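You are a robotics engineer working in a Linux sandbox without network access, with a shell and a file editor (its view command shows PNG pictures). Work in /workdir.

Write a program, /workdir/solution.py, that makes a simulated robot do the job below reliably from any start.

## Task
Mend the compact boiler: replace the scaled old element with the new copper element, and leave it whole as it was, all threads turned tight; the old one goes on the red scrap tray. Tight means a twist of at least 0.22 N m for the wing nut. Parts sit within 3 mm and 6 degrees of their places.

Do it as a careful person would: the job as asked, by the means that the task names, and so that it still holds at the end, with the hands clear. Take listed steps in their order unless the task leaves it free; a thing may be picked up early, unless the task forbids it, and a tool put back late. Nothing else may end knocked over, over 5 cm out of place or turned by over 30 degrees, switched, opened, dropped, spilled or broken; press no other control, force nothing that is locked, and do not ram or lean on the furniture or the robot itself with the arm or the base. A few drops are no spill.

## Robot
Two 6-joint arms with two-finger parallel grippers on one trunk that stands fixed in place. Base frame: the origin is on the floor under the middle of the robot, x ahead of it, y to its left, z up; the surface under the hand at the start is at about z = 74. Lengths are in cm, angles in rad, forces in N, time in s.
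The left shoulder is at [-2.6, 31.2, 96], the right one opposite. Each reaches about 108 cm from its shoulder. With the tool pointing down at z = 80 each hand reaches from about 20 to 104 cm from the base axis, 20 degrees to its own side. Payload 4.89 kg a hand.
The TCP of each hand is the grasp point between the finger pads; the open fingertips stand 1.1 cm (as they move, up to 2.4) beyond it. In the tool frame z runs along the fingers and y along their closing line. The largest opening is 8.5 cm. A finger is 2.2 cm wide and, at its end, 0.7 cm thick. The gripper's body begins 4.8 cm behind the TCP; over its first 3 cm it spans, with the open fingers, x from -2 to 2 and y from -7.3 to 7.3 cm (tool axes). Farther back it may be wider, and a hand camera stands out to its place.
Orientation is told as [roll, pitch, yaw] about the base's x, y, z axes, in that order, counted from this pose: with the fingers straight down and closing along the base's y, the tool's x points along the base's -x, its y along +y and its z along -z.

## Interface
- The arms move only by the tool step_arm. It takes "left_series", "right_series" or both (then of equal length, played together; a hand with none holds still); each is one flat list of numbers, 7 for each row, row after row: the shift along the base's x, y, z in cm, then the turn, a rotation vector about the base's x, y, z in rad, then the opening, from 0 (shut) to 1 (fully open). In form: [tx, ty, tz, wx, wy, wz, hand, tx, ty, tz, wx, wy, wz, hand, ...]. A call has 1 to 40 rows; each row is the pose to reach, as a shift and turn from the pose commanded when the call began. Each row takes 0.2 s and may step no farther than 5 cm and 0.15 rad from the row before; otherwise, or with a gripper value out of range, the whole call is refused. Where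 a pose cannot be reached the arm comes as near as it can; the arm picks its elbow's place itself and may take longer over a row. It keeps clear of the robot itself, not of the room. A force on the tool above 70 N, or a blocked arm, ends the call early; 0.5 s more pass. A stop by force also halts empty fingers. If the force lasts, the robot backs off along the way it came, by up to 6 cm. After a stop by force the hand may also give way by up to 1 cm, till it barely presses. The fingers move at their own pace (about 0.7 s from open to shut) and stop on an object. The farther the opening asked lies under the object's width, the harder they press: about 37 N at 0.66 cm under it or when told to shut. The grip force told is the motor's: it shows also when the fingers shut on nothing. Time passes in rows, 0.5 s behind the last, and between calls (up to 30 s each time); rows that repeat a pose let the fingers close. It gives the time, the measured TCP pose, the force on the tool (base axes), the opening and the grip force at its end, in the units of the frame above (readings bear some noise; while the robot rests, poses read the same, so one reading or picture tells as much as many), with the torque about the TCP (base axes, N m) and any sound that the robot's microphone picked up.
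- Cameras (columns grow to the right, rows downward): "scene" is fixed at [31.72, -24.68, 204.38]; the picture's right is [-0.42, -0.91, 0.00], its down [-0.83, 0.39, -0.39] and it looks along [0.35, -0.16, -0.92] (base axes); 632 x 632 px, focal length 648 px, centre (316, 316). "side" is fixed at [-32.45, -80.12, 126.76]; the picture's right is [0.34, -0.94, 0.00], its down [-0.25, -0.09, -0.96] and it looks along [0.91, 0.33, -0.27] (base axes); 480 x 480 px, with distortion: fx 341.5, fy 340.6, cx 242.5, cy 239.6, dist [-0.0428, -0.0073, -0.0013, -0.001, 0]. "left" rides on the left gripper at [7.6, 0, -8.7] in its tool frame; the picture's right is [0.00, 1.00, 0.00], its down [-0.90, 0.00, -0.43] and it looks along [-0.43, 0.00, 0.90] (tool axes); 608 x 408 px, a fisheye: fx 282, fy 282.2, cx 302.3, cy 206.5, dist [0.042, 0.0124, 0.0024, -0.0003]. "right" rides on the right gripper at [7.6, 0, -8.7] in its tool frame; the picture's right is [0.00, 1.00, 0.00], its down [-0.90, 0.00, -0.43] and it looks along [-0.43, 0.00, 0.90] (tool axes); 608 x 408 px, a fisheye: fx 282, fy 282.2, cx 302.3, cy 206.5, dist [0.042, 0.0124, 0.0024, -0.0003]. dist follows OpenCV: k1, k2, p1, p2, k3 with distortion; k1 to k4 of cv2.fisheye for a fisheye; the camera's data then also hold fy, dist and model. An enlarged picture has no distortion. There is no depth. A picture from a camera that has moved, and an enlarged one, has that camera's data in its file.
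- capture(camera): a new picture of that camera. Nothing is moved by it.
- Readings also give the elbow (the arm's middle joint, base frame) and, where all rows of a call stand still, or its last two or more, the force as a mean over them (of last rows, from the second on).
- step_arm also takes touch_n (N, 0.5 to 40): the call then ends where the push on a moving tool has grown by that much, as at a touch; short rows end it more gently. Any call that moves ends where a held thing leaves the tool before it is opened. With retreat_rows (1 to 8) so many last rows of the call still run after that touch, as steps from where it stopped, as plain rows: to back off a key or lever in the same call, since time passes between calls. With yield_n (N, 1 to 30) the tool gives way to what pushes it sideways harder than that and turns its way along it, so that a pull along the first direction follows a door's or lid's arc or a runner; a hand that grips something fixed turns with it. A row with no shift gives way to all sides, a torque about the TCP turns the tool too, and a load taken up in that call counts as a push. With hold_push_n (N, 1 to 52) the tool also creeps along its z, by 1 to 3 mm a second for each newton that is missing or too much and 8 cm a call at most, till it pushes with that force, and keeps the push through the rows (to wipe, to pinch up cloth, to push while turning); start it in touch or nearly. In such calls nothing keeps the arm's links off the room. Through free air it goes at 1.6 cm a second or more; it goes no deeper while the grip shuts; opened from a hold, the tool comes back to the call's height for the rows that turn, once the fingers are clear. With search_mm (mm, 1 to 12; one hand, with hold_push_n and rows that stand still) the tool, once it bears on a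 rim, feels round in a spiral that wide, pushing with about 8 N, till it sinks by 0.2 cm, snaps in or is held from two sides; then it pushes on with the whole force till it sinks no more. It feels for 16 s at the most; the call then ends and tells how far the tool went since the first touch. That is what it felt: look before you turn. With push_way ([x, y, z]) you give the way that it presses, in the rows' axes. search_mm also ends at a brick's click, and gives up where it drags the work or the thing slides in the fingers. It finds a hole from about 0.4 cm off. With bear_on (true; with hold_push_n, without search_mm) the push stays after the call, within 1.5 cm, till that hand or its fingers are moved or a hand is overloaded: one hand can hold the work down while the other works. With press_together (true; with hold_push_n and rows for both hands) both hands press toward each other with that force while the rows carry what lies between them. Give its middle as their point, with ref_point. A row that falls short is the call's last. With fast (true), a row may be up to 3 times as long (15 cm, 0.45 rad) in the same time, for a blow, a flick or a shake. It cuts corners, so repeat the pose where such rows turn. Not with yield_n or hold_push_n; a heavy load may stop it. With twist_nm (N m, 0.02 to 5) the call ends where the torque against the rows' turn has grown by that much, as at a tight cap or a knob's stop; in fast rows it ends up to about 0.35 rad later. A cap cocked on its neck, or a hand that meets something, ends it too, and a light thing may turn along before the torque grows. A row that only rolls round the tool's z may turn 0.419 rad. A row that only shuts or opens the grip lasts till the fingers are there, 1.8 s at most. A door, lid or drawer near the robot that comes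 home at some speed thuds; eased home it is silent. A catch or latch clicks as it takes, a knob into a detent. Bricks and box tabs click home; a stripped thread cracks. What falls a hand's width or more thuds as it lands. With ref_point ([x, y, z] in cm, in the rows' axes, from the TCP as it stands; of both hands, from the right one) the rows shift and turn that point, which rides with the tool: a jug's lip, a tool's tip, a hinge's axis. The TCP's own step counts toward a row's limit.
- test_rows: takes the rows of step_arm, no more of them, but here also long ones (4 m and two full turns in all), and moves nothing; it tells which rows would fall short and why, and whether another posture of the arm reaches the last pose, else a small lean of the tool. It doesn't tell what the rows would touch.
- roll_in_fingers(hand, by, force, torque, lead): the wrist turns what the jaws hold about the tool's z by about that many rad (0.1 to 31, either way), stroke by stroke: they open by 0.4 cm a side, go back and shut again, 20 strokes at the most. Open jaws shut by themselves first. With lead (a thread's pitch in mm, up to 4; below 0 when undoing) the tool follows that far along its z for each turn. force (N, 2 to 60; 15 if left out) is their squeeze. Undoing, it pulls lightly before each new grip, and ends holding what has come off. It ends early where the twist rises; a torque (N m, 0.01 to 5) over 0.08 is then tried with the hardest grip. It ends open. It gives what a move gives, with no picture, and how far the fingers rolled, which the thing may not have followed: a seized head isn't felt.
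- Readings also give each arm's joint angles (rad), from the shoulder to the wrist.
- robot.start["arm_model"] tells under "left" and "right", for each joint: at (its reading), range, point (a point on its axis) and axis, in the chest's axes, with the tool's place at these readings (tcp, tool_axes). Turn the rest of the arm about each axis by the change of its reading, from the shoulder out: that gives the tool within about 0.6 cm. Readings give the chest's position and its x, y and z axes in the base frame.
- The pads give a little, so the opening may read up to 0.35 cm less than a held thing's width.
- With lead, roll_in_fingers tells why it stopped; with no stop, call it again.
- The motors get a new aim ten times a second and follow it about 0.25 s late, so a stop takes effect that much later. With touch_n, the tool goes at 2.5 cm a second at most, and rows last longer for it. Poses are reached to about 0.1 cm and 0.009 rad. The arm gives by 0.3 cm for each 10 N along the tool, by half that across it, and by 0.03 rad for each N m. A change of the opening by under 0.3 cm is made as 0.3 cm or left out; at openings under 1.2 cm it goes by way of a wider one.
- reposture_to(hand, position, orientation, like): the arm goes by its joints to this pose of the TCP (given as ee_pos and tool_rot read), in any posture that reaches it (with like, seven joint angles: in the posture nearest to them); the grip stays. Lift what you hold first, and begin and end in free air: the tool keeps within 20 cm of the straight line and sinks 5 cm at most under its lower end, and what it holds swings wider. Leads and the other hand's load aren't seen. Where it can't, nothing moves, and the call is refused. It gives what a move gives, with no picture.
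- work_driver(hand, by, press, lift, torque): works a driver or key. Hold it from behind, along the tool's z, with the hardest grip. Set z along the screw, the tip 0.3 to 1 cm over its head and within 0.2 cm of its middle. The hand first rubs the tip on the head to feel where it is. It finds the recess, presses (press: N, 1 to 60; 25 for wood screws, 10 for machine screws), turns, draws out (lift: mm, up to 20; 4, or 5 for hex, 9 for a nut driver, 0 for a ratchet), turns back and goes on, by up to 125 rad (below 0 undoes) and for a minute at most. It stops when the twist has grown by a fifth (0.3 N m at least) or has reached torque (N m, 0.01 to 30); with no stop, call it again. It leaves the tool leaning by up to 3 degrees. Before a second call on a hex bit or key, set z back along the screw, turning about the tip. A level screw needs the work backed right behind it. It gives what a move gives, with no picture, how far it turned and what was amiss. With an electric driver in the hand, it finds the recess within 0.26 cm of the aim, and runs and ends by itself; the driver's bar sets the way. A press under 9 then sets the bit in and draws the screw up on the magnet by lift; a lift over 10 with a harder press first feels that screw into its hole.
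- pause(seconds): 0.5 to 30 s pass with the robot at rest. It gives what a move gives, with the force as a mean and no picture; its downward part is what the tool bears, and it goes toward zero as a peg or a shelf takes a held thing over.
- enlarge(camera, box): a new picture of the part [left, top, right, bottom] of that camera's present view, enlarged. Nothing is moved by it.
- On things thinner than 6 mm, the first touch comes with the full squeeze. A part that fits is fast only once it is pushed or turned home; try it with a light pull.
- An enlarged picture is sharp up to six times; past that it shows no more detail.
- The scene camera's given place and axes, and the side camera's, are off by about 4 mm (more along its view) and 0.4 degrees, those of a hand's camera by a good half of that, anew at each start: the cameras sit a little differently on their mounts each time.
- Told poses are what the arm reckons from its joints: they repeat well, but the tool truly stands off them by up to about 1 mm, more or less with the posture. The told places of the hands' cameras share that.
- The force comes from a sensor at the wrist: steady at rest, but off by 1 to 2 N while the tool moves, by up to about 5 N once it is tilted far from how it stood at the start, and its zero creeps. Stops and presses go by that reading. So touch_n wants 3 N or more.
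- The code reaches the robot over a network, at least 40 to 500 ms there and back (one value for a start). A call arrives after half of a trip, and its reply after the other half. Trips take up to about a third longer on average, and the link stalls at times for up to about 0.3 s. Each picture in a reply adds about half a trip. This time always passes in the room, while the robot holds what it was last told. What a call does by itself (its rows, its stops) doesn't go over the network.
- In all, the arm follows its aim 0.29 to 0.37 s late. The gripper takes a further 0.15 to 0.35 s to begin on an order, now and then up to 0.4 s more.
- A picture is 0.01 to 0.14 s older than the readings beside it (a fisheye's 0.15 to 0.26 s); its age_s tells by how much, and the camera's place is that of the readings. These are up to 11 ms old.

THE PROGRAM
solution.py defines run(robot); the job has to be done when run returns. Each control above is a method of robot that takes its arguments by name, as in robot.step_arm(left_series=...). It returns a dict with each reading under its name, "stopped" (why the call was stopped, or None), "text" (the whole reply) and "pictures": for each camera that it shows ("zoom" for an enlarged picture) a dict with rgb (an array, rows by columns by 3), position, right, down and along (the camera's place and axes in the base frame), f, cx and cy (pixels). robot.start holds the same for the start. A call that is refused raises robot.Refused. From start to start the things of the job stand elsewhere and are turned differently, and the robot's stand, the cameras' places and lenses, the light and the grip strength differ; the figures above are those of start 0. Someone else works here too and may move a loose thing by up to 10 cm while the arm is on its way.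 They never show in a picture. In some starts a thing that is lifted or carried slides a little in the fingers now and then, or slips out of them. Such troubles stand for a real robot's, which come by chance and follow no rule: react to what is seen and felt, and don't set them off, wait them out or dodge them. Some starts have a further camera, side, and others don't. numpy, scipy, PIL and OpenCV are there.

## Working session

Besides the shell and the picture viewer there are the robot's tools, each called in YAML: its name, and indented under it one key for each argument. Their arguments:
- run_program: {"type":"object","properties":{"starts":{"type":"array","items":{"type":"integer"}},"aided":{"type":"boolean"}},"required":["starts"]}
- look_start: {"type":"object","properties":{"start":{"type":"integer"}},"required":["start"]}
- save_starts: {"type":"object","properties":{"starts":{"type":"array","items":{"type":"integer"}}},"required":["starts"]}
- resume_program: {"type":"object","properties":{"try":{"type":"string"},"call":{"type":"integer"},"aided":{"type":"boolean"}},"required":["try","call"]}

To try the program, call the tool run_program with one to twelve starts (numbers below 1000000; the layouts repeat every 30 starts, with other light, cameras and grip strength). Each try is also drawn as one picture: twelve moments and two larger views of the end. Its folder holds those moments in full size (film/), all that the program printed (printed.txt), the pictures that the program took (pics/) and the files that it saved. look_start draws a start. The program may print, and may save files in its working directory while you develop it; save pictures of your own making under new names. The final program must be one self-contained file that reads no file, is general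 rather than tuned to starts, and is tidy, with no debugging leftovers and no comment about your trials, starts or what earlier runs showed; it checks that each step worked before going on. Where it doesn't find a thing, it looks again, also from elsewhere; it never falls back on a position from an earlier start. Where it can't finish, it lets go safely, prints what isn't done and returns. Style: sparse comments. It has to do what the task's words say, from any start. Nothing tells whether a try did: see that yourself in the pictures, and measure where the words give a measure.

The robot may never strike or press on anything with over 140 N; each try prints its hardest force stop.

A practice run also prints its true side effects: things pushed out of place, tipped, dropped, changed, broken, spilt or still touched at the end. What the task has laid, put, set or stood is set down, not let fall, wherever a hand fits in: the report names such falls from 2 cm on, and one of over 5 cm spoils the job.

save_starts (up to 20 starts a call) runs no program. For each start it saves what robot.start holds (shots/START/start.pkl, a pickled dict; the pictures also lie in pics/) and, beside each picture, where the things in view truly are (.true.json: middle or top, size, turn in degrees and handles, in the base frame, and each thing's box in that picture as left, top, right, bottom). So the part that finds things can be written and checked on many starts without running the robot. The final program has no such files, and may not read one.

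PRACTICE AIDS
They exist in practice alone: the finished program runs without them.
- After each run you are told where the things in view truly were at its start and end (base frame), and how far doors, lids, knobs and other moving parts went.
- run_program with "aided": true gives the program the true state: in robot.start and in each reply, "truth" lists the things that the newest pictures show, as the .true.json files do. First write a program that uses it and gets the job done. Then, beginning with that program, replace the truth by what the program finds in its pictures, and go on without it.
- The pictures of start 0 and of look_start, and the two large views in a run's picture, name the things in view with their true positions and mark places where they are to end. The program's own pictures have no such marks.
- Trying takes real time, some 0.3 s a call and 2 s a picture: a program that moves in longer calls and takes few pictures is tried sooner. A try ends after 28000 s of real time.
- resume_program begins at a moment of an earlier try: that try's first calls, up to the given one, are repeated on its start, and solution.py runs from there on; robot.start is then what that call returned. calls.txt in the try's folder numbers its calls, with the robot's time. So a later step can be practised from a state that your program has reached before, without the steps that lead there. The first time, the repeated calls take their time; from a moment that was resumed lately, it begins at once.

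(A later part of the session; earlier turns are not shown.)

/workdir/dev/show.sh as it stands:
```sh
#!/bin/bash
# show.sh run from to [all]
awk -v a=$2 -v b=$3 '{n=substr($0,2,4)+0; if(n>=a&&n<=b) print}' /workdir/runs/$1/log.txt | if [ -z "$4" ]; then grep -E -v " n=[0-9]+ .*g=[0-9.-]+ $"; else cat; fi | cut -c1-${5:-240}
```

```bash
cd /workdir; dev/show.sh 021_start102 410 440 all 260; echo; dev/show.sh 021_start99 160 200 all 260
```

```text
[ 410 1226.1] check thermostat: seen 0.69 at [ 0.13 -0.05 93.25] yaw 3.8 moved [-0.05  0.02  0.  ] ERR [ 0.13 -0.02  0.08] yaw 4.4 tilt 0.0/0 
[ 410 1226.1] >> pick cover (2.6, 0.0)
[ 411 1231.1]    l n=18  p=[-15.99  24.02  88.32] r=[ 0.   0.  -1.5] f=[-0.9 -0.7  1.2] tz=0.04 w=4.96 g=0.1 
[ 412 1231.1] check cover: seen 0.71 at [-15.99  24.15  75.2 ] yaw 0.1 moved [-0.03  0.13  0.  ] ERR [ 0.04  0.04 -0.03] yaw -0.3 tilt 0.0/0 
[ 413 1232.8]    l n=2  p=[-15.96  24.13  86.8 ] r=[-0.01  0.   -1.51] f=[-0.6 -0.2  0.9] tz=0.03 w=4.96 g=0.1 
[ 414 1234.5]    l n=4 {'touch_n': 6} p=[-15.96  24.13  85.03] r=[ 0.    0.   -1.51] f=[-0.7 -0.3  1.4] tz=0.02 w=4.96 g=0.1 
[ 415 1235.8]    l n=2 {'touch_n': 6} p=[-16.01  24.13  84.39] r=[ 0.01  0.   -1.5 ] f=[-1.  -0.7  1.8] tz=0.02 w=4.96 g=0.2 
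[ 416 1238.2]    l n=1  p=[-16.04  24.13  84.38] r=[-0.   0.  -1.5] f=[-0.6 -0.9  2.3] tz=0.02 w=2.6 g=37.8 
[ 417 1240.9]    l n=9  p=[-16.06  24.22  87.38] r=[-0.   0.  -1.5] f=[-0.7 -0.2 -1.3] tz=-0.01 w=2.6 g=38.2 
[ 417 1240.9] >> put ('boiler', array([ 0. ,  0. , 89.4]), 0.0)
[ 417 1240.9] >> lower ('boiler', array([ 0. ,  0. , 89.4]), 0.0)
[ 417 1240.9] INJECT cover 1 21
[ 418 1242.9]    l n=5  p=[-16.06  24.19 101.61] r=[ 0.   0.  -1.5] f=[-0.8 -0.5  0. ] tz=0.0 w=3.64 g=0.1 
[ 419 1244.6]    l n=1  p=[-16.06  24.19 101.61] r=[-0.   0.  -1.5] f=[-0.9 -0.5  0. ] tz=-0.01 w=0.0 g=27.7 
[ 419 1244.6] PRINT Trying again: the cover slipped out of the fingers.
[ 420 1246.3]    l n=1  p=[-16.06  24.19 101.61] r=[-0.   0.  -1.5] f=[-0.9 -0.5  0.1] tz=0.0 w=2.81 g=0.1 
[ 421 1249.0]    l n=5 {'touch_n': 10} p=[-16.    24.2  105.62] r=[-0.   0.  -1.5] f=[-1.2 -0.2  0.4] tz=-0.02 w=2.81 g=0.1 
[ 422 1254.2]    l n=17  p=[ -4.98  26.81 100.13] r=[ 0.    0.   -0.06] f=[-0.9 -0.4  1.1] tz=0.01 w=8.53 g=0.0 
[ 423 1254.2] check old element: seen 0.57 at [ 0.41 26.24 84.8 ] yaw -0.5 moved [ 0.02 -0.02  0.  ] ERR [ 0.18 -0.06  0.1 ] yaw 0.1 tilt 0.0/1 
[ 423 1254.2] >> locate cover
[ 424 1258.0]    l n=12  p=[-25.1   25.84 104.39] r=[ 0.    0.   -0.13] f=[-0.1 -0.1  1.1] tz=0.0 w=8.53 g=0.1 
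[ 426 1262.9]    l n=18  p=[-16.55  14.99 104.42] r=[ 0.   -0.01  1.57] f=[-1.4  0.2  0.8] tz=0.01 w=8.53 g=0.1 
[ 427 1262.9] scan cover cpu 10 0.63 [-15.99  24.04  79.33] t0.02 | 0.63 [-15.99  24.04  79.33] t0.02 | 0.63 [-15.99  24.04  79.33] t0.02 | 0.63 [-15.99  24.04  79.33] t0.02 ERR [ 0.05 -0.17 -0.07] yaw 0.9 tilt 0.9/0
[ 428 1299.2]    l n=38  p=[-32.94  32.42 103.07] r=[ 0.92 -0.47 -1.37] f=[-1.1  1.7  3.1] tz=-0.17 w=8.53 g=0.0 left hand out of reach, approached as far as the arm can: row 32 (row 32: the arm would meet the robot's body; short by 1.6 cm and 0.0 rad)
[ 428 1299.2] PRINT Trying again: the hand was stopped on its way.
[ 429 1301.2]    l n=6 {'touch_n': 10} p=[-34.99  32.81 104.38] r=[ 0.92 -0.47 -1.37] f=[-1.1  1.5  2.7] tz=-0.18 w=8.53 g=0.1 left hand out of reach, approached as far as the arm can: row 4 (row 4: the arm would meet the robot's body; short by 0.7 cm and 0.0 
[ 430 1306.5]    l n=21  p=[ -4.93  26.81 100.16] r=[-0.01 -0.   -0.06] f=[-0.6 -0.1  1.2] tz=0.02 w=8.53 g=0.0 
[ 431 1306.5] check old element: seen 0.60 at [ 0.38 26.28 84.8 ] yaw -0.6 moved [-0.02  0.04  0.  ] ERR [ 0.16 -0.02  0.1 ] yaw -0.0 tilt 0.0/1 
[ 431 1306.5] >> locate cover
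[ 432 1310.4]    l n=12  p=[-25.18  25.86 104.38] r=[ 0.    0.01 -0.13] f=[-0.8 -0.1  0.5] tz=0.0 w=8.53 g=0.1 
[ 434 1315.2]    l n=18  p=[-16.5   14.99 104.46] r=[ 0.   -0.    1.57] f=[-1.   0.6  0.8] tz=0.02 w=8.53 g=0.1 
[ 435 1315.2] scan cover cpu 9 0.62 [-15.99  24.05  79.3 ] t0.02 | 0.62 [-15.99  24.05  79.3 ] t0.02 | 0.62 [-15.99  24.05  79.3 ] t0.02 | 0.62 [-15.99  24.05  79.3 ] t0.02 ERR [ 0.05 -0.17 -0.1 ] yaw 0.9 tilt 0.9/0
[ 436 1351.4]    l n=38  p=[-32.93  32.38 103.09] r=[ 0.92 -0.47 -1.37] f=[-0.7  2.1  3.9] tz=-0.22 w=8.53 g=0.0 left hand out of reach, approached as far as the arm can: row 32 (row 32: the arm would meet the robot's body; short by 1.6 cm and 0.0 rad)
[ 436 1351.4] PRINT Trying again: the hand was stopped on its way.
[ 437 1353.3]    l n=5 {'touch_n': 10} p=[-34.98  32.74 104.46] r=[ 0.92 -0.47 -1.37] f=[-0.6  1.3  2.7] tz=-0.15 w=8.53 g=0.1 left hand out of reach, approached as far as the arm can: row 3 (row 3: the arm would meet the robot's body; short by 0.5 cm and 0.0 
[ 438 1358.7]    l n=21  p=[ -4.97  26.83 100.1 ] r=[-0.    0.   -0.05] f=[-0.8  0.   1.6] tz=0.02 w=8.53 g=0.1 
[ 439 1358.7] check old element: seen 0.59 at [ 0.38 26.25 84.8 ] yaw -0.6 moved [ 0.   -0.04  0.  ] ERR [ 0.16 -0.06  0.1 ] yaw -0.0 tilt 0.0/1 
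[ 439 1358.7] >> locate cover
[ 440 1362.5]    l n=12  p=[-25.12  25.87 104.37] r=[-0.    0.   -0.13] f=[-0.3 -0.5  0.8] tz=0.02 w=8.53 g=0.0 

[ 160  524.0]    r n=2 {'touch_n': 6} p=[-0.21 -0.61 93.71] r=[ 0.   -0.3   0.51] f=[0.7 0.9 0.2] tz=0.0 w=3.32 g=0.0 
[ 161  525.6]    r n=1  p=[-0.23 -0.59 93.73] r=[ 0.   -0.3   0.51] f=[0.3 1.6 0.4] tz=0.0 w=2.16 g=37.8 
[ 162  528.2]    r n=9  p=[-0.2  -0.57 96.72] r=[ 0.   -0.3   0.51] f=[ 0.3  0.5 -3.6] tz=-0.03 w=2.16 g=37.7 
[ 163  530.9]    r n=10  p=[ -0.2   -0.66 105.23] r=[ 0.   -0.3   0.51] f=[ 0.4  0.5 -3.4] tz=-0.01 w=2.16 g=37.6 
[ 163  530.9] >> put ('scrap tray', array([-2.5, -1.5,  9.6]), 0.0)
[ 163  530.9] >> lower ('scrap tray', array([-2.5, -1.5,  9.6]), 0.0)
[ 163  530.9] INJECT old element 10 17
[ 164  534.8]    r n=14  p=[-2.74 24.73 92.23] r=[ 0.   -0.32  0.5 ] f=[-0.2  1.   0. ] tz=-0.04 w=3.12 g=0.1 heard: thud
[ 165  536.1]    r n=1  p=[-2.71 24.69 92.19] r=[ 0.   -0.32  0.5 ] f=[ 0.1  0.8 -0.2] tz=-0.03 w=0.0 g=27.9 
[ 165  536.1] PRINT Trying again: the old element slipped out of the fingers.
[ 166  537.7]    r n=1  p=[-2.72 24.7  92.19] r=[ 0.   -0.32  0.5 ] f=[ 0.2  0.6 -0.1] tz=-0.02 w=2.79 g=0.0 
[ 167  540.2]    r n=5 {'touch_n': 10} p=[-3.34 23.55 96.  ] r=[ 0.   -0.32  0.5 ] f=[ 0.5  1.1 -0.4] tz=-0.03 w=2.79 g=0.0 
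[ 168  543.0]    r n=10  p=[-18.39  19.3   97.47] r=[ 0.   -0.    0.56] f=[0.3 0.5 0. ] tz=0.02 w=8.51 g=0.1 
[ 169  543.0] check cover: seen 0.60 at [-16.22  23.93  75.2 ] yaw 0.0 moved [-0.14  0.02  0.  ] ERR [-0.12 -0.15 -0.03] yaw 0.9 tilt 0.0/0 
[ 169  543.0] >> locate old element
[ 170  548.3]    r n=21  p=[-10.04  24.15  97.65] r=[ 0.29  0.04 -1.25] f=[ 0.4  1.  -0.1] tz=-0.03 w=8.51 g=0.1 
[ 172  553.1]    r n=19  p=[-6.61 18.75 97.6 ] r=[ 0.   -0.1   0.44] f=[ 0.8  0.3 -0.2] tz=0.01 w=8.51 g=0.1 
[ 174  557.9]    r n=19  p=[-0.34 17.92 97.71] r=[-0.3   0.04  2.14] f=[0.5 1.4 0.1] tz=-0.04 w=8.51 g=0.1 
[ 175  557.9] scan old element cpu 26 0.46 [-3.75 25.11 78.37] t1.36 | 0.46 [-3.75 25.1  78.39] t1.36 | 0.46 [-3.75 25.1  78.39] t1.36 | 0.46 [-3.75 25.1  78.39] t1.36 ERR [-0.14  0.01 -0.13] yaw -1.1 tilt 78.1/78
[ 176  594.2]    r n=27  p=[-9.48 22.44 93.13] r=[ 0.17 -0.11 -0.55] f=[ 0.3  0.7 -0.1] tz=0.01 w=8.51 g=0.1 
[ 178  599.5]    r n=21  p=[-3.37 16.69 96.62] r=[-0.17 -0.1   1.46] f=[ 0.   0.7 -0.4] tz=-0.03 w=8.51 g=0.0 
[ 179  599.5] measure old element cpu 9 0.36 [-3.7  25.08 78.51] t1.37 | 0.36 [-3.7  25.08 78.51] t1.37 | 0.36 [-3.7  25.08 78.51] t1.37 | 0.36 [-3.7  25.08 78.51] t1.37 ERR [-0.11 -0.04  0.01] yaw -0.9 tilt 78.7/78
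[ 179  599.5] >> pick old element (0.76, 1.2)
[ 180  617.0]    r n=16  p=[-5.74 21.48 84.27] r=[-0.29  0.42  2.04] f=[-0.3 -0.1 -0.4] tz=0.0 w=1.91 g=0.1 
[ 181  617.0] check old element: seen 0.33 at [-6.6  26.43 79.13] yaw -22.6 moved [0.03 0.22 0.  ] ERR [-0.07  0.18  0.03] yaw -0.8 tilt 78.7/78 
[ 182  618.6]    r n=2  p=[-5.05 21.71 82.94] r=[-0.3   0.43  2.03] f=[-0.1  0.3  0. ] tz=-0.02 w=1.91 g=0.0 
[ 183  620.2]    r n=4 {'touch_n': 6} p=[-4.31 21.72 81.58] r=[-0.29  0.43  2.04] f=[-0.3 -0.1 -0.7] tz=0.0 w=1.91 g=0.1 
[ 184  621.4]    r n=2 {'touch_n': 6} p=[-3.9  21.76 80.83] r=[-0.3   0.43  2.03] f=[ 0.3  0.3 -0.1] tz=-0.02 w=1.91 g=0.0 
[ 185  622.9]    r n=1  p=[-3.89 21.77 80.82] r=[-0.3   0.43  2.03] f=[ 0.3  0.4 -0.5] tz=-0.04 w=0.77 g=37.9 
[ 186  625.5]    r n=9  p=[-3.82 21.68 83.78] r=[-0.3   0.43  2.03] f=[ 0.   0.5 -3.4] tz=-0.07 w=0.77 g=38.0 
[ 186  625.5] >> put ('board', array([-10.5, -23.5,  84.4]), 0.0)
[ 186  625.5] >> lower ('board', array([-10.5, -23.5,  84.4]), 0.0)
[ 187  633.4]    r n=32  p=[-14.63 -24.    83.13] r=[ 0.   -0.92  0.24] f=[ 0.6  1.2 -3.5] tz=-0.14 w=0.77 g=37.8 
[ 188  633.4] check_grip old element: seen 0.33 at [-11.46 -24.45  87.66] yaw -119.5 moved [-1.35 -0.38  0.69] ERR [-0.83 -0.23  0.94] yaw -1.7 tilt 12.8/1 
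[ 189  636.8]    r n=3  p=[-14.38 -23.76  82.84] r=[-0.01 -0.7   0.23] f=[ 0.2  1.3 -3.7] tz=-0.12 w=0.77 g=38.1 
[ 190  636.8] check_grip old element: seen 0.32 at [-10.51 -23.7   86.78] yaw -121.7 moved [-0.04 -0.15 -0.07] ERR [-0.5  -0.29  1.08] yaw -2.8 tilt 2.1/12 
[ 191  640.6]    r n=3 {'touch_n': 5} p=[-14.41 -23.77  81.74] r=[-0.02 -0.67  0.27] f=[ 0.3  1.  -3.4] tz=-0.09 w=0.77 g=38.0 stopped in row 3 (right hand): the force on the tool changed by as much as was asked
[ 191  640.6] << lower False height 1.22 ERR [-0.45 -0.27  1.13] yaw -2.2 tilt 0.2/14
[ 192  641.9]    r n=3  p=[-14.4  -23.76  82.96] r=[-0.02 -0.67  0.27] f=[ 0.5  1.3 -4. ] tz=-0.13 w=0.77 g=38.0 
[ 192  641.9] PRINT Trying again: the old element does not go into its place.
[ 193  645.4]    r n=13  p=[  1.39 -27.14  98.05] r=[ 0.    0.   -0.07] f=[-0.2  0.6 -3.2] tz=0.02 w=0.77 g=37.3 
[ 194  645.4] check thermostat: seen 0.79 at [-10.23 -33.18  83.6 ] yaw 4.2 moved [-0.14 -0.07  0.  ] ERR [-0.15 -0.11  0.03] yaw 5.0 tilt 0.0/0 
[ 195  649.8]    r n=16  p=[  0.51   0.53 108.07] r=[-0.    0.    0.24] f=[ 0.   0.5 -3.2] tz=0.01 w=0.77 g=37.8 
[ 196  649.8] check clamp frame: seen 0.64 at [-8.75 -8.73 90.2 ] yaw -0.2 moved [-0.17 -0.02  0.  ] ERR [-0.13 -0.16 -0.01] yaw -0.4 tilt 0.0/0 
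[ 196  649.8] PRINT Trying again: no hand can move the old element.
[ 196  649.8] PRINT Stopped: no hand can move the old element. Not done: put the old element on the scrap tray; fit the new element; d; fit the clamp frame; screw the left wing nut on; screw the right wing nut on; tighten the left wing nut once more; fit the t
[ 196  649.8] >> let_go
[ 197  660.5]    r n=40 {'touch_n': 4} p=[ 0.56  0.57 97.9 ] r=[-0.    0.    0.24] f=[-0.4  0.6 -2.2] tz=0.01 w=0.77 g=37.7 stopped in row 22 (right hand): the force on the tool changed by as much as was asked
[ 198  661.9]    r n=1  p=[ 0.56  0.57 97.91] r=[-0.    0.    0.24] f=[0.  0.6 0. ] tz=0.01 w=2.75 g=0.0 
[ 199  664.4]    r n=6 {'touch_n': 10} p=[  0.55   0.54 101.93] r=[-0.    0.    0.24] f=[-0.6  0.  -0.8] tz=-0.01 w=2.75 g=0.1 
[ 200  671.0]    r n=29  p=[-41.64 -31.65 121.99] r=[ 0.   -0.01  0.  ] f=[0.2 0.4 0. ] tz=0.03 w=8.51 g=0.0 
```

```bash
cd /workdir; cat runs/021_start95/printed.txt | cut -c1-200; cat runs/021_start96/printed.txt | cut -c1-200; grep -n INJECT runs/021_start95/log.txt runs/021_start96/log.txt; cat dev/see.py
```

```text
[19 44.2] Trying again: the cover slipped out of the fingers.
[156 572.5] Trying again: the clamp frame slipped out of the fingers.
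[180 665.3] Trying again: the clamp frame slipped out of the fingers.
[204 767.6] Trying again: the clamp frame slipped out of the fingers.
[289 1357.3] Trying again: the right wing nut was not found.
dev limit
[127 433.2] Trying again: the clamp frame slipped out of the fingers.
[249 1150.1] Trying again: the clamp frame was not found.
dev limit
runs/021_start95/log.txt:18:[  17   39.0] INJECT cover 9 25
runs/021_start95/log.txt:168:[ 154  568.6] INJECT clamp frame 2 9
runs/021_start96/log.txt:138:[ 125  429.3] INJECT clamp frame 2 9
"""see.py run:call,call ..."""
import sys; sys.path.insert(0,'dev')
from lib import *
ims=[]
for a in sys.argv[1:]:
    run,calls=a.split(':'); calls=list(map(int,calls.split(',')))
    for r in records(run):
        if r['call'] in calls:
            vs,oth=views_of(r,run)
            for v in vs: ims.append(overlay(v,[(globals()[r['shape']],r['T'])],oth,up=520/v.rgb.shape[1],gamma=0.7))
show(ims,3)
```

```bash
cd /workdir; dev/show.sh 021_start95 145 225 all 230; dev/show.sh 021_start96 118 145 all 230
```

```text
[ 145  552.8]    l n=5 {'touch_n': 10} p=[-8.67  1.91 96.71] r=[-0.    0.   -0.02] f=[-0.4  0.1 -0.2] tz=-0.03 w=2.81 g=0.0 
[ 146  552.8] check right wing nut: seen 0.85 at [-8.59  1.93 90.2 ] yaw -89.1 moved [ 0.   -0.04  0.  ] ERR [0.09 0.05 0.05] yaw -0.3 tilt 0.0/0 
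[ 146  552.8] >> pick clamp frame (5.6, 0.0)
[ 147  557.9]    l n=17  p=[ 0.17  0.01 96.88] r=[ 0.  -0.  -1.6] f=[-0.9 -0.2  0.2] tz=0.0 w=7.08 g=0.0 
[ 148  557.9] check clamp frame: seen 0.60 at [ 0.07 -0.07 90.8 ] yaw -0.0 moved [-0.13 -0.11  0.  ] ERR [ 0.07  0.01 -0.01] yaw -0.2 tilt 0.0/0 
[ 149  559.5]    l n=2  p=[ 0.1  -0.08 95.24] r=[ 0.  -0.  -1.6] f=[-0.5  0.1  0.9] tz=0.01 w=7.08 g=0.1 
[ 150  561.2]    l n=4 {'touch_n': 6} p=[ 0.04 -0.01 93.69] r=[ 0.   -0.   -1.61] f=[-0.5 -0.2  0.6] tz=-0.01 w=7.08 g=0.0 
[ 151  562.5]    l n=2 {'touch_n': 6} p=[ 0.12 -0.06 92.83] r=[ 0.   -0.   -1.61] f=[-0.6  0.2  0.8] tz=0.01 w=7.08 g=0.0 
[ 152  564.6]    l n=1  p=[ 0.12 -0.06 92.83] r=[ 0.   -0.   -1.61] f=[-1.4  0.9  1.2] tz=-0.01 w=5.6 g=41.9 
[ 153  567.3]    l n=9  p=[ 0.11 -0.07 95.86] r=[ 0.   -0.   -1.61] f=[-0.6 -0.7 -1.9] tz=-0.02 w=5.6 g=42.8 
[ 154  568.6]    l n=2  p=[ 0.13 -0.06 96.35] r=[ 0.   -0.   -1.61] f=[-0.8 -0.1 -1.4] tz=-0.02 w=5.6 g=42.7 
[ 154  568.6] >> put ('boiler', array([-8.8, -8.6, 90.2]), 0.0)
[ 154  568.6] >> lower ('boiler', array([-8.8, -8.6, 90.2]), 0.0)
[ 154  568.6] INJECT clamp frame 2 9
[ 155  570.7]    l n=6  p=[-8.59 -8.64 97.35] r=[ 0.  -0.  -1.6] f=[-0.5  0.2  0.5] tz=0.0 w=6.64 g=0.1 
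[ 156  572.5]    l n=1  p=[-8.62 -8.66 97.34] r=[-0.   0.  -1.6] f=[-0.4  0.4 -0.1] tz=0.0 w=0.0 g=34.6 
[ 156  572.5] PRINT Trying again: the clamp frame slipped out of the fingers.
[ 157  574.0]    l n=1  p=[-8.62 -8.66 97.35] r=[-0.   0.  -1.6] f=[-0.3  0.3 -0.3] tz=-0.01 w=2.81 g=0.0 
[ 158  576.6]    l n=5 {'touch_n': 10} p=[ -8.59  -8.6  101.31] r=[-0.   0.  -1.6] f=[-0.6 -0.1 -0.3] tz=0.02 w=2.81 g=0.0 
[ 159  581.5]    l n=15  p=[-9.3   5.46 99.92] r=[-0.    0.   -0.26] f=[-1.2  0.3  0.4] tz=0.01 w=8.47 g=0.0 
[ 160  581.5] check left wing nut: seen 0.84 at [-8.62  5.39 90.2 ] yaw -89.7 moved [0.06 0.03 0.  ] ERR [0.1  0.1  0.06] yaw 0.0 tilt 0.0/0 
[ 161  584.6]    l n=7  p=[-10.86   2.51 103.47] r=[ 0.   0.  -0.3] f=[-0.5  0.   0.1] tz=0.01 w=8.47 g=0.0 
[ 162  584.6] check right wing nut: seen 0.85 at [-8.58  1.94 90.2 ] yaw -89.1 moved [0.01 0.01 0.  ] ERR [0.1  0.06 0.05] yaw -0.4 tilt 0.0/0 
[ 162  584.6] >> locate clamp frame
[ 163  590.0]    l n=19  p=[ -5.79  -3.73 103.41] r=[ 0.01  0.   -2.14] f=[-0.8  0.4  0.1] tz=0.0 w=8.47 g=0.1 
[ 165  594.7]    l n=18  p=[-13.84  -6.48 103.45] r=[ 0.   -0.01 -0.44] f=[-0.2  0.  -0.3] tz=0.02 w=8.47 g=0.0 
[ 167  599.5]    l n=18  p=[-10.12 -14.15 103.44] r=[-0.   -0.    1.26] f=[-1.   0.  -0.2] tz=0.0 w=8.47 g=0.1 
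[ 168  599.5] scan clamp frame cpu 20 0.32 [-2.62 -3.19 91.06] t2.43 | 0.32 [-2.62 -3.19 91.06] t2.43 | 0.18 [ 0.86 -0.1  90.3 ] t0.20 | 0.18 [-8.99 -2.99 90.16] t0.19 ERR [ 0.76  0.1  -0.84] yaw 6.3 tilt 139.0/39
[ 169  635.8]    l n=26  p=[ -3.73   0.78 106.9 ] r=[ 0.    0.   -1.35] f=[-0.7 -0.6 -0.4] tz=-0.02 w=8.47 g=0.1 
[ 171  641.0]    l n=20  p=[ -5.78  -5.87 106.93] r=[0.   0.   0.65] f=[-0.3  0.6  0. ] tz=-0.01 w=8.47 g=0.0 
[ 172  641.0] measure clamp frame cpu 7 0.36 [-2.61 -3.17 91.15] t2.46 | 0.36 [-2.61 -3.17 91.15] t2.46 | 0.36 [-2.61 -3.17 91.15] t2.46 | 0.36 [-2.6  -3.17 91.13] t2.47 ERR [ 0.77  0.12 -0.75] yaw 7.0 tilt 140.9/39
[ 172  641.0] >> pick clamp frame (np.float64(4.704129556487043), np.float64(3.8499168203883176))
[ 173  654.0]    l n=11  p=[-2.54 -9.67 96.4 ] r=[-0.    0.    0.27] f=[-0.9 -0.4  0.5] tz=0.0 w=5.89 g=0.0 
[ 174  654.0] check clamp frame: seen 0.48 at [-3.1  -3.24 91.69] yaw -171.0 moved [-0.05 -0.03  0.  ] ERR [ 0.72  0.09 -0.75] yaw 6.8 tilt 140.9/39 
[ 175  655.8]    l n=2  p=[-2.61 -9.76 94.83] r=[-0.    0.    0.26] f=[-0.7  0.   0. ] tz=0.02 w=5.89 g=0.0 
[ 176  657.4]    l n=4 {'touch_n': 6} p=[-2.63 -9.78 93.19] r=[-0.    0.    0.26] f=[-1.1 -0.3  0.3] tz=0.03 w=5.89 g=0.0 
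[ 177  658.7]    l n=2 {'touch_n': 6} p=[-2.61 -9.69 92.4 ] r=[ 0.   -0.01  0.26] f=[-0.6  0.1  0.7] tz=0.01 w=5.89 g=0.0 
[ 178  660.8]    l n=1  p=[-2.6  -9.69 92.64] r=[ 0.01 -0.    0.25] f=[-0.2 -1.4  3.6] tz=-0.19 w=4.73 g=41.2 
[ 179  663.5]    l n=9  p=[-2.7  -9.66 95.42] r=[ 0.01 -0.    0.26] f=[-2.5  0.4 -0.2] tz=0.23 w=4.35 g=35.7 
[ 179  663.5] >> put ('boiler', array([-10.89,  -8.1 ,  93.27]), 2.46)
[ 179  663.5] >> lower ('boiler', array([-10.89,  -8.1 ,  93.27]), 2.46)
[ 180  665.3]    l n=9  p=[ -7.65 -11.63  97.52] r=[-0.   -0.01  0.  ] f=[-0.9 -0.5 -0.5] tz=-0.01 w=0.0 g=26.7 stopped in row 4 (left hand): the held thing left the tool; the commanded pose is now the measured one
[ 180  665.3] PRINT Trying again: the clamp frame slipped out of the fingers.
[ 181  666.9]    l n=1  p=[ -7.64 -11.63  97.52] r=[-0. -0.  0.] f=[-0.3  0.1 -0.5] tz=0.0 w=2.81 g=0.1 
[ 182  669.6]    l n=6 {'touch_n': 10} p=[ -7.66 -11.65 101.52] r=[-0. -0.  0.] f=[-0.7  0.1 -0.5] tz=-0.01 w=2.81 g=0.0 
[ 183  673.3]    l n=10  p=[-10.09   5.74  99.79] r=[ 0.   -0.1  -0.26] f=[-0.8  0.1  0.1] tz=0.02 w=8.53 g=0.1 
[ 184  673.3] check left wing nut: seen 0.84 at [-8.62  5.37 90.2 ] yaw -89.8 moved [ 0.   -0.01  0.  ] ERR [0.1  0.09 0.06] yaw 0.0 tilt 0.0/0 
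[ 185  676.3]    l n=7  p=[-10.88   2.53 103.43] r=[-0.    0.   -0.31] f=[-0.8  0.1  0.3] tz=0.0 w=8.53 g=0.0 
[ 186  676.3] check right wing nut: seen 0.84 at [-8.57  1.94 90.2 ] yaw -89.4 moved [ 0.02 -0.    0.  ] ERR [0.12 0.06 0.05] yaw -0.6 tilt 0.0/0 
[ 186  676.3] >> locate clamp frame
[ 187  681.5]    l n=18  p=[ -3.38  -0.2  106.08] r=[-0.    0.   -2.09] f=[-1.8 -0.2 -0.1] tz=-0.01 w=8.53 g=0.1 
[ 189  686.2]    l n=18  p=[-11.39  -3.37 106.2 ] r=[ 0.    0.   -0.38] f=[-0.4 -0.2  0. ] tz=0.01 w=8.53 g=0.0 
[ 191  691.0]    l n=18  p=[ -7.31 -10.86 106.16] r=[ 0.   -0.    1.32] f=[-0.9  0.1 -0.1] tz=0.0 w=8.53 g=0.0 
[ 192  691.0] scan clamp frame cpu 27 0.54 [-3.2  -2.66 92.53] t0.65 | 0.54 [-3.2  -2.66 92.53] t0.65 | 0.54 [-3.2  -2.66 92.53] t0.65 | 0.54 [-3.2  -2.66 92.53] t0.65 ERR [0.1  0.05 0.03] yaw -0.6 tilt 37.0/36
[ 193  727.1]    l n=25  p=[ -4.2    1.28 108.38] r=[-0.    0.   -1.34] f=[-0.8 -0.9 -0.1] tz=-0.01 w=8.53 g=0.0 
[ 195  732.3]    l n=20  p=[ -6.42  -5.27 108.41] r=[0.   0.   0.66] f=[-0.7  0.1 -0.4] tz=0.02 w=8.53 g=0.1 
[ 196  732.3] measure clamp frame cpu 8 0.63 [-3.22 -2.64 92.6 ] t0.64 | 0.63 [-3.22 -2.64 92.6 ] t0.64 | 0.63 [-3.22 -2.64 92.6 ] t0.64 | 0.29 [-2.79 -2.66 91.82] t2.70 ERR [0.08 0.08 0.1 ] yaw -0.7 tilt 36.9/36
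[ 196  732.3] >> pick clamp frame (np.float64(2.001849618354086), np.float64(3.73370325700415))
[ 197  750.5]    l n=21  p=[-0.57  2.13 98.64] r=[ 0.    0.   -1.05] f=[-0.5 -0.2  0.3] tz=0.0 w=3.16 g=0.0 
[ 198  750.5] check clamp frame: seen 0.74 at [-2.78 -2.73 92.01] yaw -8.5 moved [ 0.03 -0.04  0.  ] ERR [0.11 0.03 0.06] yaw -0.7 tilt 36.9/36 
[ 199  752.2]    l n=2  p=[-0.61  2.12 96.99] r=[ 0.    0.   -1.05] f=[-0.8 -0.6  0.2] tz=0.01 w=3.16 g=0.0 
[ 200  753.9]    l n=4 {'touch_n': 6} p=[-0.63  2.14 95.42] r=[ 0.    0.   -1.05] f=[-0.9  0.1  0. ] tz=0.0 w=3.16 g=0.1 
[ 201  755.2]    l n=2 {'touch_n': 6} p=[-0.57  2.08 94.64] r=[ 0.    0.   -1.05] f=[-1.4 -0.2  1.5] tz=0.03 w=3.16 g=0.3 
[ 202  756.9]    l n=1  p=[-0.64  2.07 94.92] r=[-0.01  0.   -1.05] f=[-3.6  0.4  7.1] tz=0.01 w=2.35 g=42.7 
[ 203  759.5]    l n=9  p=[-0.68  1.99 97.63] r=[-0.01 -0.   -1.06] f=[-5.3 -1.4  0.8] tz=-0.44 w=1.59 g=43.2 
[ 203  759.5] >> put ('boiler', array([-8.8, -8.6, 90.2]), 0.0)
[ 203  759.5] >> lower ('boiler', array([-8.8, -8.6, 90.2]), 0.0)
[ 204  767.6]    l n=35  p=[-11.11 -13.71  93.83] r=[-0.52  0.39  2.15] f=[ 0.1 -0.4  1.3] tz=0.14 w=0.23 g=37.5 heard: thud, thud, thud, thud
[ 204  767.6] PRINT Trying again: the clamp frame slipped out of the fingers.
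[ 205  769.3]    l n=1  p=[-11.09 -13.71  93.74] r=[-0.51  0.39  2.16] f=[-0.3 -0.3  0.4] tz=0.02 w=2.81 g=0.1 
[ 206  772.0]    l n=5 {'touch_n': 10} p=[-13.4  -13.72  96.97] r=[-0.51  0.39  2.16] f=[ 0.7  0.  -0.1] tz=-0.01 w=2.81 g=0.1 
[ 207  778.7]    l n=29  p=[-9.29  5.45 99.85] r=[-0.01  0.   -0.26] f=[-1.1 -1.1 -0.1] tz=0.01 w=8.53 g=0.1 
[ 208  778.7] check left wing nut: seen 0.83 at [-8.63  5.35 90.2 ] yaw -89.8 moved [-0.02 -0.02  0.  ] ERR [0.08 0.07 0.06] yaw 0.0 tilt 0.0/0 
[ 209  781.5]    l n=6  p=[-9.11  2.1  99.85] r=[ 0.    0.   -0.31] f=[-1.1 -0.1 -0.6] tz=-0.02 w=8.53 g=0.1 
[ 210  781.5] check right wing nut: seen 0.21 at [-9.46  4.51 90.2 ] yaw -71.4 moved [-0.79  2.6   0.  ] ERR [-0.78 -0.74  0.05] yaw 18.4 tilt 0.0/0 
[ 210  781.5] >> locate clamp frame
[ 211  787.7]    l n=20  p=[ -5.67  -3.61 103.63] r=[-0.01 -0.   -2.14] f=[-1.2  0.1 -0.1] tz=0.0 w=8.53 g=0.1 
[ 213  792.5]    l n=18  p=[-13.8   -6.34 103.66] r=[ 0.   -0.   -0.44] f=[-0.4 -0.9 -0.3] tz=-0.01 w=8.53 g=0.1 
[ 215  797.5]    l n=18  p=[-10.   -14.   103.63] r=[0.01 0.   1.26] f=[-1.1  0.2  0. ] tz=0.01 w=8.53 g=0.1 
[ 216  797.5] scan clamp frame cpu 21 0.49 [ -7.75 -18.21  76.99] t0.03 | 0.49 [ -7.75 -18.21  76.99] t0.03 | 0.40 [ -7.65 -18.15  76.06] t0.10 | 0.40 [ -7.66 -18.15  76.08] t0.10 ERR [ 0.05 -0.01  1.09] yaw -0.3 tilt 1.6/180
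[ 217  832.4]    l n=19  p=[-14.36 -14.61 100.11] r=[ 0.    0.   -0.54] f=[-1.9 -0.4 -0.2] tz=0.04 w=8.53 g=0.1 
[ 219  838.0]    l n=22  p=[ -8.   -22.31  92.82] r=[ 0.   -0.    1.46] f=[-0.9 -0.4  0.2] tz=0.02 w=8.53 g=0.1 
[ 220  838.0] measure clamp frame cpu 6 0.59 [ -7.76 -18.14  75.97] t3.14 | 0.59 [ -7.76 -18.14  75.97] t3.14 | 0.33 [ -7.76 -18.1   76.74] t0.26 | 0.33 [ -7.76 -18.1   76.74] t0.26 ERR [0.05 0.06 0.07] yaw -1.6 tilt 179.7/180
[ 220  838.0] >> locate right wing nut
[ 221  854.4]    l n=35  p=[ -6.38   7.26 106.28] r=[-0.01 -0.   -2.  ] f=[-1.1 -0.8  0. ] tz=0.0 w=8.53 g=0.2 
[ 223  859.2]    l n=18  p=[-14.09   3.37 106.24] r=[ 0.    0.   -0.31] f=[-0.3 -0.2 -0.3] tz=0.0 w=8.53 g=0.0 
[ 225  864.0]    l n=18  p=[ -9.35  -3.66 106.18] r=[0.   0.   1.39] f=[-1.2 -0.1 -0.5] tz=0.0 w=8.53 g=0.1 
[ 118  419.1]    l n=17  p=[ 0.18  0.03 96.84] r=[ 0.   -0.01 -1.41] f=[-0.5  0.3  0.3] tz=0.02 w=7.0 g=0.2 
[ 119  419.1] check clamp frame: seen 0.61 at [ 0.03 -0.09 90.8 ] yaw -0.2 moved [-0.15 -0.17  0.  ] ERR [ 0.01 -0.06 -0.01] yaw -0.1 tilt 0.0/0 
[ 120  420.7]    l n=2  p=[ 0.08 -0.09 95.29] r=[ 0.    0.   -1.42] f=[-0.1  0.1  0.7] tz=0.02 w=7.0 g=0.1 
[ 121  422.3]    l n=4 {'touch_n': 6} p=[ 0.03 -0.07 93.67] r=[ 0.    0.   -1.42] f=[0.  0.  0.2] tz=0.01 w=7.0 g=0.1 
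[ 122  423.5]    l n=2 {'touch_n': 6} p=[ 0.03 -0.05 92.85] r=[ 0.   -0.01 -1.41] f=[0.2 0.2 0.3] tz=0.0 w=7.0 g=0.0 
[ 123  425.5]    l n=1  p=[ 0.02 -0.05 92.88] r=[-0.   -0.01 -1.41] f=[0.4 0.  0.3] tz=0.0 w=5.6 g=45.1 
[ 124  428.1]    l n=9  p=[ 0.03 -0.08 95.83] r=[-0.   -0.01 -1.41] f=[ 0.2  0.2 -1.4] tz=0.0 w=5.6 g=45.0 
[ 125  429.3]    l n=2  p=[ 0.05 -0.08 96.36] r=[-0.   -0.01 -1.41] f=[ 0.1  0.1 -1.8] tz=-0.01 w=5.6 g=45.3 
[ 125  429.3] >> put ('boiler', array([-8.8, -8.6, 90.2]), 0.0)
[ 125  429.3] >> lower ('boiler', array([-8.8, -8.6, 90.2]), 0.0)
[ 125  429.3] INJECT clamp frame 2 9
[ 126  431.4]    l n=6  p=[-8.59 -8.54 97.4 ] r=[ 0.   -0.   -1.41] f=[0.6 0.7 0.1] tz=0.01 w=6.64 g=0.0 
[ 127  433.2]    l n=1  p=[-8.59 -8.56 97.36] r=[ 0.01 -0.   -1.41] f=[ 0.5  0.4 -0.1] tz=0.02 w=0.0 g=37.1 
[ 127  433.2] PRINT Trying again: the clamp frame slipped out of the fingers.
[ 128  434.6]    l n=1  p=[-8.59 -8.56 97.36] r=[ 0.01 -0.   -1.41] f=[0.4 0.3 0. ] tz=0.02 w=2.8 g=0.1 
[ 129  437.2]    l n=5 {'touch_n': 10} p=[ -8.61  -8.53 101.37] r=[ 0.01 -0.   -1.41] f=[-0.3  0.2 -0.2] tz=-0.01 w=2.8 g=0.1 
[ 130  441.6]    l n=14  p=[-9.39  5.47 99.86] r=[ 0.    0.   -0.22] f=[-0.3  0.4  0.5] tz=0.01 w=8.48 g=0.0 
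[ 131  441.6] check left wing nut: seen 0.80 at [-8.7   5.42 90.2 ] yaw -90.1 moved [0.   0.04 0.  ] ERR [0.12 0.1  0.06] yaw -0.0 tilt 0.0/0 
[ 132  444.5]    l n=7  p=[-10.86   2.96 103.4 ] r=[-0.    0.   -0.26] f=[ 0.   0.7 -0.5] tz=0.01 w=8.48 g=0.1 
[ 133  444.5] check right wing nut: seen 0.81 at [-8.63  1.98 90.2 ] yaw -89.4 moved [ 0.03 -0.02  0.  ] ERR [0.13 0.11 0.05] yaw 0.7 tilt 0.0/0 
[ 133  444.5] >> locate clamp frame
[ 134  449.8]    l n=19  p=[ -5.01  -4.08 103.73] r=[-0.  -0.  -2.1] f=[ 0.   0.6 -0.2] tz=0.0 w=8.48 g=0.0 
[ 136  454.6]    l n=18  p=[-13.57  -5.59 103.71] r=[ 0.   0.  -0.4] f=[ 0.2  0.1 -0.4] tz=0.0 w=8.48 g=0.1 
[ 138  459.3]    l n=18  p=[-10.92 -13.85 103.7 ] r=[-0.    0.    1.31] f=[0.  0.6 0.1] tz=-0.01 w=8.48 g=0.0 
[ 139  459.3] scan clamp frame cpu 22 0.50 [-3.34 -2.14 91.9 ] t0.73 | 0.50 [-3.34 -2.14 91.9 ] t0.73 | 0.30 [-2.61 -2.1  91.09] t2.40 | 0.29 [-2.6  -2.09 91.05] t2.41 ERR [0.01 0.08 0.  ] yaw -0.7 tilt 41.7/41
[ 140  495.3]    l n=25  p=[ -3.91   1.97 107.76] r=[-0.   -0.   -1.29] f=[0.1 0.3 0.3] tz=0.01 w=8.48 g=0.0 
[ 142  500.5]    l n=20  p=[ -6.84  -4.4  107.77] r=[ 0.   -0.    0.71] f=[-0.2  1.   0. ] tz=0.0 w=8.48 g=0.0 
[ 143  500.5] measure clamp frame cpu 7 0.51 [-3.35 -2.1  91.98] t0.72 | 0.51 [-3.35 -2.1  91.98] t0.72 | 0.20 [ 0.41 -0.21 88.63] t2.06 | 0.20 [-1.   -0.63 91.47] t2.06 ERR [-0.    0.12  0.08] yaw -0.7 tilt 41.3/41
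[ 143  500.5] >> pick clamp frame (np.float64(3.8997550597373873), np.float64(4.029951011947477))
[ 144  515.7]    l n=17  p=[-1.51 -8.73 97.46] r=[ 0.    0.01 -0.52] f=[-0.2 -0.1  0.4] tz=0.03 w=5.08 g=0.0 
[ 145  515.7] check clamp frame: seen 0.64 at [-2.87 -2.14 91.41] yaw 1.2 moved [ 0.03 -0.06  0.  ] ERR [0.03 0.06 0.03] yaw -0.7 tilt 41.3/41 
```

```bash
cd /workdir; for d in runs/01[3-9]_*; do if [ -f $d/log.txt ] && ! grep -q INJECT $d/log.txt; then n=$(grep -c "slipped\|left the tool" $d/log.txt); if [ $n -gt 0 ]; then echo "== $d"; grep -B4 -A0 "PRINT.*slipped" $d/log.txt | cut -c1-250; fi; fi; done; for d in runs/02[01]_*; do grep -H "left the tool" $d/log.txt | cut -c1-200; done
```

```text
== runs/013_start13
== runs/013_start7
[  42  102.9]    l n=8  p=[ -0.13   0.11 105.14] r=[-0.   -0.15 -0.43] f=[-0.6 -0.3 -0.4] tz=0.02 w=3.92 g=42.0 
[  42  102.9] >> put ('tube', array([0., 0., 0.]))
[  42  102.9] >> lower ('tube', array([0., 0., 0.]))
[  43  107.5]    l n=20  p=[-10.37 -33.01  95.44] r=[ 0.   -0.15 -0.43] f=[-0.5 -0.4  0.1] tz=0.05 w=2.44 g=1.9 heard: thud | stopped in row 20 (left hand): the held thing left the tool; the commanded pose is now the measured one
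[  43  107.5] PRINT Trying again: the thermostat slipped out of the fingers.
--
[ 329  880.8]    l n=8  p=[-10.24 -32.9   95.4 ] r=[-0.01 -0.15 -0.95] f=[-0.1 -0.9 -1.3] tz=-0.01 w=3.96 g=43.1 
[ 329  880.8] >> put ('new element', array([0.  , 0.  , 3.05]))
[ 329  880.8] >> lower ('new element', array([0.  , 0.  , 3.05]))
[ 330  883.6]    l n=20  p=[ -6.09 -19.73 105.17] r=[-0.   -0.13 -0.54] f=[-0.2 -1.1 -0.7] tz=0.03 w=0.0 g=31.7 heard: thud | stopped in row 10 (left hand): the held thing left the tool; the commanded pose is now the measured one
[ 330  883.6] PRINT Trying again: the thermostat slipped out of the fingers.
== runs/016_start13
[ 269  708.5]    r n=4 {'touch_n': 6} p=[-8.64  2.   93.58] r=[-0.    0.   -0.56] f=[-1.8 -1.3 -0.2] tz=-0.03 w=2.88 g=0.0 
[ 270  709.6]    r n=2 {'touch_n': 6} p=[-8.59  1.92 92.81] r=[ 0.01  0.   -0.55] f=[-0.9 -0.2  0.1] tz=-0.02 w=2.88 g=0.1 
[ 271  711.0]    r n=1  p=[-8.59  1.92 92.79] r=[ 0.01  0.   -0.55] f=[-0.8  0.2  0.2] tz=-0.03 w=1.48 g=50.0 
[ 272  713.1]    r n=9  p=[-8.6   1.92 95.81] r=[ 0.01  0.   -0.55] f=[-0.8 -0.6 -1.2] tz=-0.02 w=0.0 g=39.9 stopped in row 9 (right hand): the held thing left the tool; the commanded pose is now the measured one
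[ 272  713.1] PRINT Trying again: the right wing nut slipped out of the fingers.
== runs/016_start7
[ 159  481.6]    r n=9  p=[  9.63 -27.84  90.75] r=[-0.01 -0.6  -0.24] f=[-1.5  0.5 -4. ] tz=0.0 w=2.16 g=42.8 
[ 159  481.6] >> put ('boiler', array([ 0. ,  0. , 90.2]), 0.0)
[ 159  481.6] >> lower ('boiler', array([ 0. ,  0. , 90.2]), 0.0)
[ 160  483.3]    r n=21  p=[  9.6  -27.86 102.45] r=[ 0.01 -0.61 -0.25] f=[-1.4  0.4 -1.4] tz=0.01 w=0.0 g=32.5 stopped in row 5 (right hand): the held thing left the tool; the commanded pose is now the measured one
[ 160  483.3] PRINT Trying again: the new element slipped out of the fingers.
== runs/019_start61
[ 266  717.5]    l n=9  p=[-8.46  1.99 95.78] r=[0.   0.01 0.07] f=[ 1.2 -0.2 -1.3] tz=0.0 w=1.5 g=48.0 
[ 266  717.5] >> put ('boiler', array([ 0. , -7.8, 91.1]), 0.0)
[ 266  717.5] >> lower ('boiler', array([ 0. , -7.8, 91.1]), 0.0)
[ 267  720.3]    l n=10  p=[ 0.17 -7.91 97.08] r=[ 0.   -0.01 -0.2 ] f=[ 0.9 -0.1 -0.5] tz=0.0 w=0.0 g=38.1 stopped in row 10 (left hand): the held thing left the tool; the commanded pose is now the measured one
[ 267  720.3] PRINT Trying again: the right wing nut slipped out of the fingers.
== runs/019_start68
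[  44  129.1]    l n=8  p=[  0.01   0.02 104.41] r=[0.   0.   0.05] f=[-1.1 -0.7 -0.7] tz=-0.03 w=3.96 g=50.2 
[  44  129.1] >> put ('tube', array([0., 0., 0.]), 0.0)
[  44  129.1] >> lower ('tube', array([0., 0., 0.]), 0.0)
[  45  132.9]    l n=20  p=[-10.12 -33.12 102.4 ] r=[ 0.    0.   -0.48] f=[ 0.2 -0.8  0.3] tz=0.01 w=0.3 g=2.1 heard: thud, thud | stopped in row 16 (left hand): the held thing left the tool; the commanded pose is now the measured one
[  45  132.9] PRINT Trying again: the thermostat slipped out of the fingers.
== runs/019_start69
[ 154  464.9]    r n=9  p=[ 11.08 -26.98  90.44] r=[ 0.    0.   -0.38] f=[-0.7  0.3 -3. ] tz=-0.02 w=2.05 g=37.7 
[ 154  464.9] >> put ('boiler', array([ 0. ,  0. , 90.2]), 0.0)
[ 154  464.9] >> lower ('boiler', array([ 0. ,  0. , 90.2]), 0.0)
[ 155  466.6]    r n=20  p=[ 11.09 -26.98 102.19] r=[ 0.   -0.   -0.38] f=[0.2 0.9 0.4] tz=-0.01 w=0.0 g=30.6 stopped in row 5 (right hand): the held thing left the tool; the commanded pose is now the measured one
[ 155  466.6] PRINT Trying again: the new element slipped out of the fingers.
runs/020_start90/log.txt:[  17   39.1]    r n=6  p=[  0.07   0.09 105.53] r=[0.   0.   0.97] f=[0.1 0.8 0. ] tz=0.01 w=0.0 g=34.3 stopped in row 5 (right hand): the held thing left the tool; the comma
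runs/020_start94/log.txt:[ 180  590.6]    l n=9  p=[ -4.97 -27.7   90.59] r=[ 0.   -0.   -0.58] f=[ 1.1 -0.9 -0.9] tz=0.0 w=0.0 g=31.8 stopped in row 9 (left hand): the held thing left the tool; the c
runs/021_start95/log.txt:[ 180  665.3]    l n=9  p=[ -7.65 -11.63  97.52] r=[-0.   -0.01  0.  ] f=[-0.9 -0.5 -0.5] tz=-0.01 w=0.0 g=26.7 stopped in row 4 (left hand): the held thing left the tool; the
```

```bash
cd /workdir; python dev/see.py 021_start95:196,198 021_start96:143,145; dev/show.sh 021_start96 146 175 all 200
```

```text
[ 146  517.4]    l n=2  p=[-1.49 -8.86 95.93] r=[ 0.    0.01 -0.52] f=[-0.2  0.3  1.1] tz=0.02 w=5.08 g=0.2 
[ 147  519.0]    l n=4 {'touch_n': 6} p=[-1.48 -8.74 94.33] r=[-0.   -0.01 -0.52] f=[-0.3 -0.4  0.3] tz=0.01 w=5.08 g=0.1 
[ 148  520.2]    l n=2 {'touch_n': 6} p=[-1.59 -8.84 93.5 ] r=[ 0.    0.   -0.53] f=[0.1 0.4 0.6] tz=0.02 w=5.08 g=0.0 
[ 149  522.6]    l n=1  p=[-0.94 -8.26 93.89] r=[ 0.01  0.   -0.52] f=[11.6 13.7  6.9] tz=0.18 w=1.32 g=42.9 heard: thud
[ 150  525.2]    l n=9  p=[-1.54 -8.83 96.53] r=[ 0.    0.   -0.53] f=[-0.3  0.2 -0.9] tz=0.01 w=1.32 g=41.1 
[ 150  525.2] >> put ('boiler', array([-10.5,  -8.3,  90.2]), 0.0)
[ 150  525.2] >> lower ('boiler', array([-10.5,  -8.3,  90.2]), 0.0)
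[ 151  530.6]    l n=22  p=[-16.9  -10.72  93.61] r=[-0.54  0.51 -2.25] f=[0.8 1.1 0. ] tz=0.09 w=1.32 g=40.3 
[ 152  530.6] check_grip clamp frame: seen 0.18 at [-10.33  -9.37  93.54] yaw -92.8 moved [ 0.1  -1.06  0.87] ERR [ 2.65 -2.78 -3.5 ] yaw -16.7 tilt 18.1/47 
[ 153  530.6] check boiler: seen 0.53 at [-0.07 -0.54  0.  ] yaw -2.2 moved [-0.18 -0.63  0.  ] ERR [-1.21 -0.15  0.3 ] yaw -0.1 tilt 0.0/0 
[ 154  534.3]    l n=2  p=[-17.63 -10.47  93.65] r=[-0.54  0.51 -2.29] f=[ 1.1  0.8 -0.3] tz=0.12 w=1.32 g=41.2 
[ 155  534.3] check_grip clamp frame: seen 0.15 at [-11.48  -7.45  90.44] yaw -82.5 moved [-0.71  0.8  -2.24] ERR [ 1.9  -0.53 -6.71] yaw -3.4 tilt 19.9/47 
[ 156  534.3] check boiler: seen 0.53 at [-0.1  -0.55  0.  ] yaw -2.3 moved [-0.03 -0.01  0.  ] ERR [-1.24 -0.17  0.3 ] yaw -0.2 tilt 0.0/0 
[ 157  538.1]    l n=3 {'touch_n': 5} p=[-17.61 -10.54  92.21] r=[-0.54  0.51 -2.29] f=[0.6 0.6 0.1] tz=0.09 w=1.32 g=40.8 
[ 158  540.6]    l n=8 {'touch_n': 3.5} p=[-17.62 -10.51  90.32] r=[-0.54  0.51 -2.29] f=[0.8 1.1 0.3] tz=0.09 w=1.32 g=40.4 
[ 158  540.6] << lower True height -0.84 ERR [ 2.44 -1.58 -4.35] yaw -13.0 tilt 0.0/47
[ 159  542.2]    l n=1  p=[-17.64 -10.51  90.31] r=[-0.54  0.51 -2.3 ] f=[0.9 0.9 1.2] tz=0.11 w=5.08 g=0.1 
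[ 160  544.8]    l n=6 {'touch_n': 10} p=[-17.66 -13.17  93.34] r=[-0.54  0.5  -2.3 ] f=[0.4 0.8 0.7] tz=0.03 w=5.08 g=0.1 
[ 160  544.8] >> locate clamp frame
[ 161  548.0]    l n=12  p=[ -7.27  -3.9  102.96] r=[ 0.   0.  -2.1] f=[ 0.1 -0.2  0. ] tz=0.01 w=8.53 g=0.0 
[ 163  552.7]    l n=18  p=[-15.83  -5.4  102.88] r=[ 0.   -0.   -0.41] f=[0.3 0.2 0. ] tz=0.0 w=8.53 g=0.1 
[ 165  557.4]    l n=18  p=[-13.22 -13.64 102.9 ] r=[0.   0.   1.29] f=[-0.1  0.5  0.3] tz=0.0 w=8.53 g=0.1 
[ 166  557.4] scan clamp frame cpu 21 0.20 [  0.16 -22.82  87.42] t2.32 | 0.20 [ 0.61 -0.15 90.41] t0.60 | 0.19 [  6.77 -30.01  78.31] t2.28 | 0.19 [ -0.41 -22.56  87.82] t2.27 ERR [ 19.34 -22.78   9.
[ 167  594.7]    l n=31  p=[ -8.25  -5.64 101.93] r=[-0.    0.   -2.14] f=[-0.4  0.2  0. ] tz=0.02 w=8.53 g=0.1 
[ 169  599.5]    l n=18  p=[-16.84  -6.79 101.88] r=[ 0.    0.   -0.44] f=[0.6 0.3 0.1] tz=0.0 w=8.53 g=0.1 
[ 171  604.2]    l n=18  p=[-14.53 -15.23 101.94] r=[ 0.   -0.01  1.26] f=[-0.1  0.4  0.1] tz=0.0 w=8.53 g=0.0 
[ 172  604.2] scan clamp frame cpu 20 0.17 [-1.67 -1.06 92.11] t0.59 | 0.16 [-0.78 -0.82 91.26] t0.60 | 0.15 [-20.46   6.46  75.45] t0.06 | 0.15 [-20.46   6.46  75.45] t0.06 ERR [14.09 -1.59 14.01] ya
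[ 173  641.0]    l n=28  p=[ -9.67  17.3  101.02] r=[-0.   -0.   -1.84] f=[-0.1  0.1  0.3] tz=0.03 w=8.53 g=0.0 
[ 175  645.7]    l n=18  p=[-17.52  13.61 101.04] r=[ 0.    0.   -0.14] f=[ 0.6 -0.1  0.1] tz=-0.01 w=8.53 g=0.0 
```

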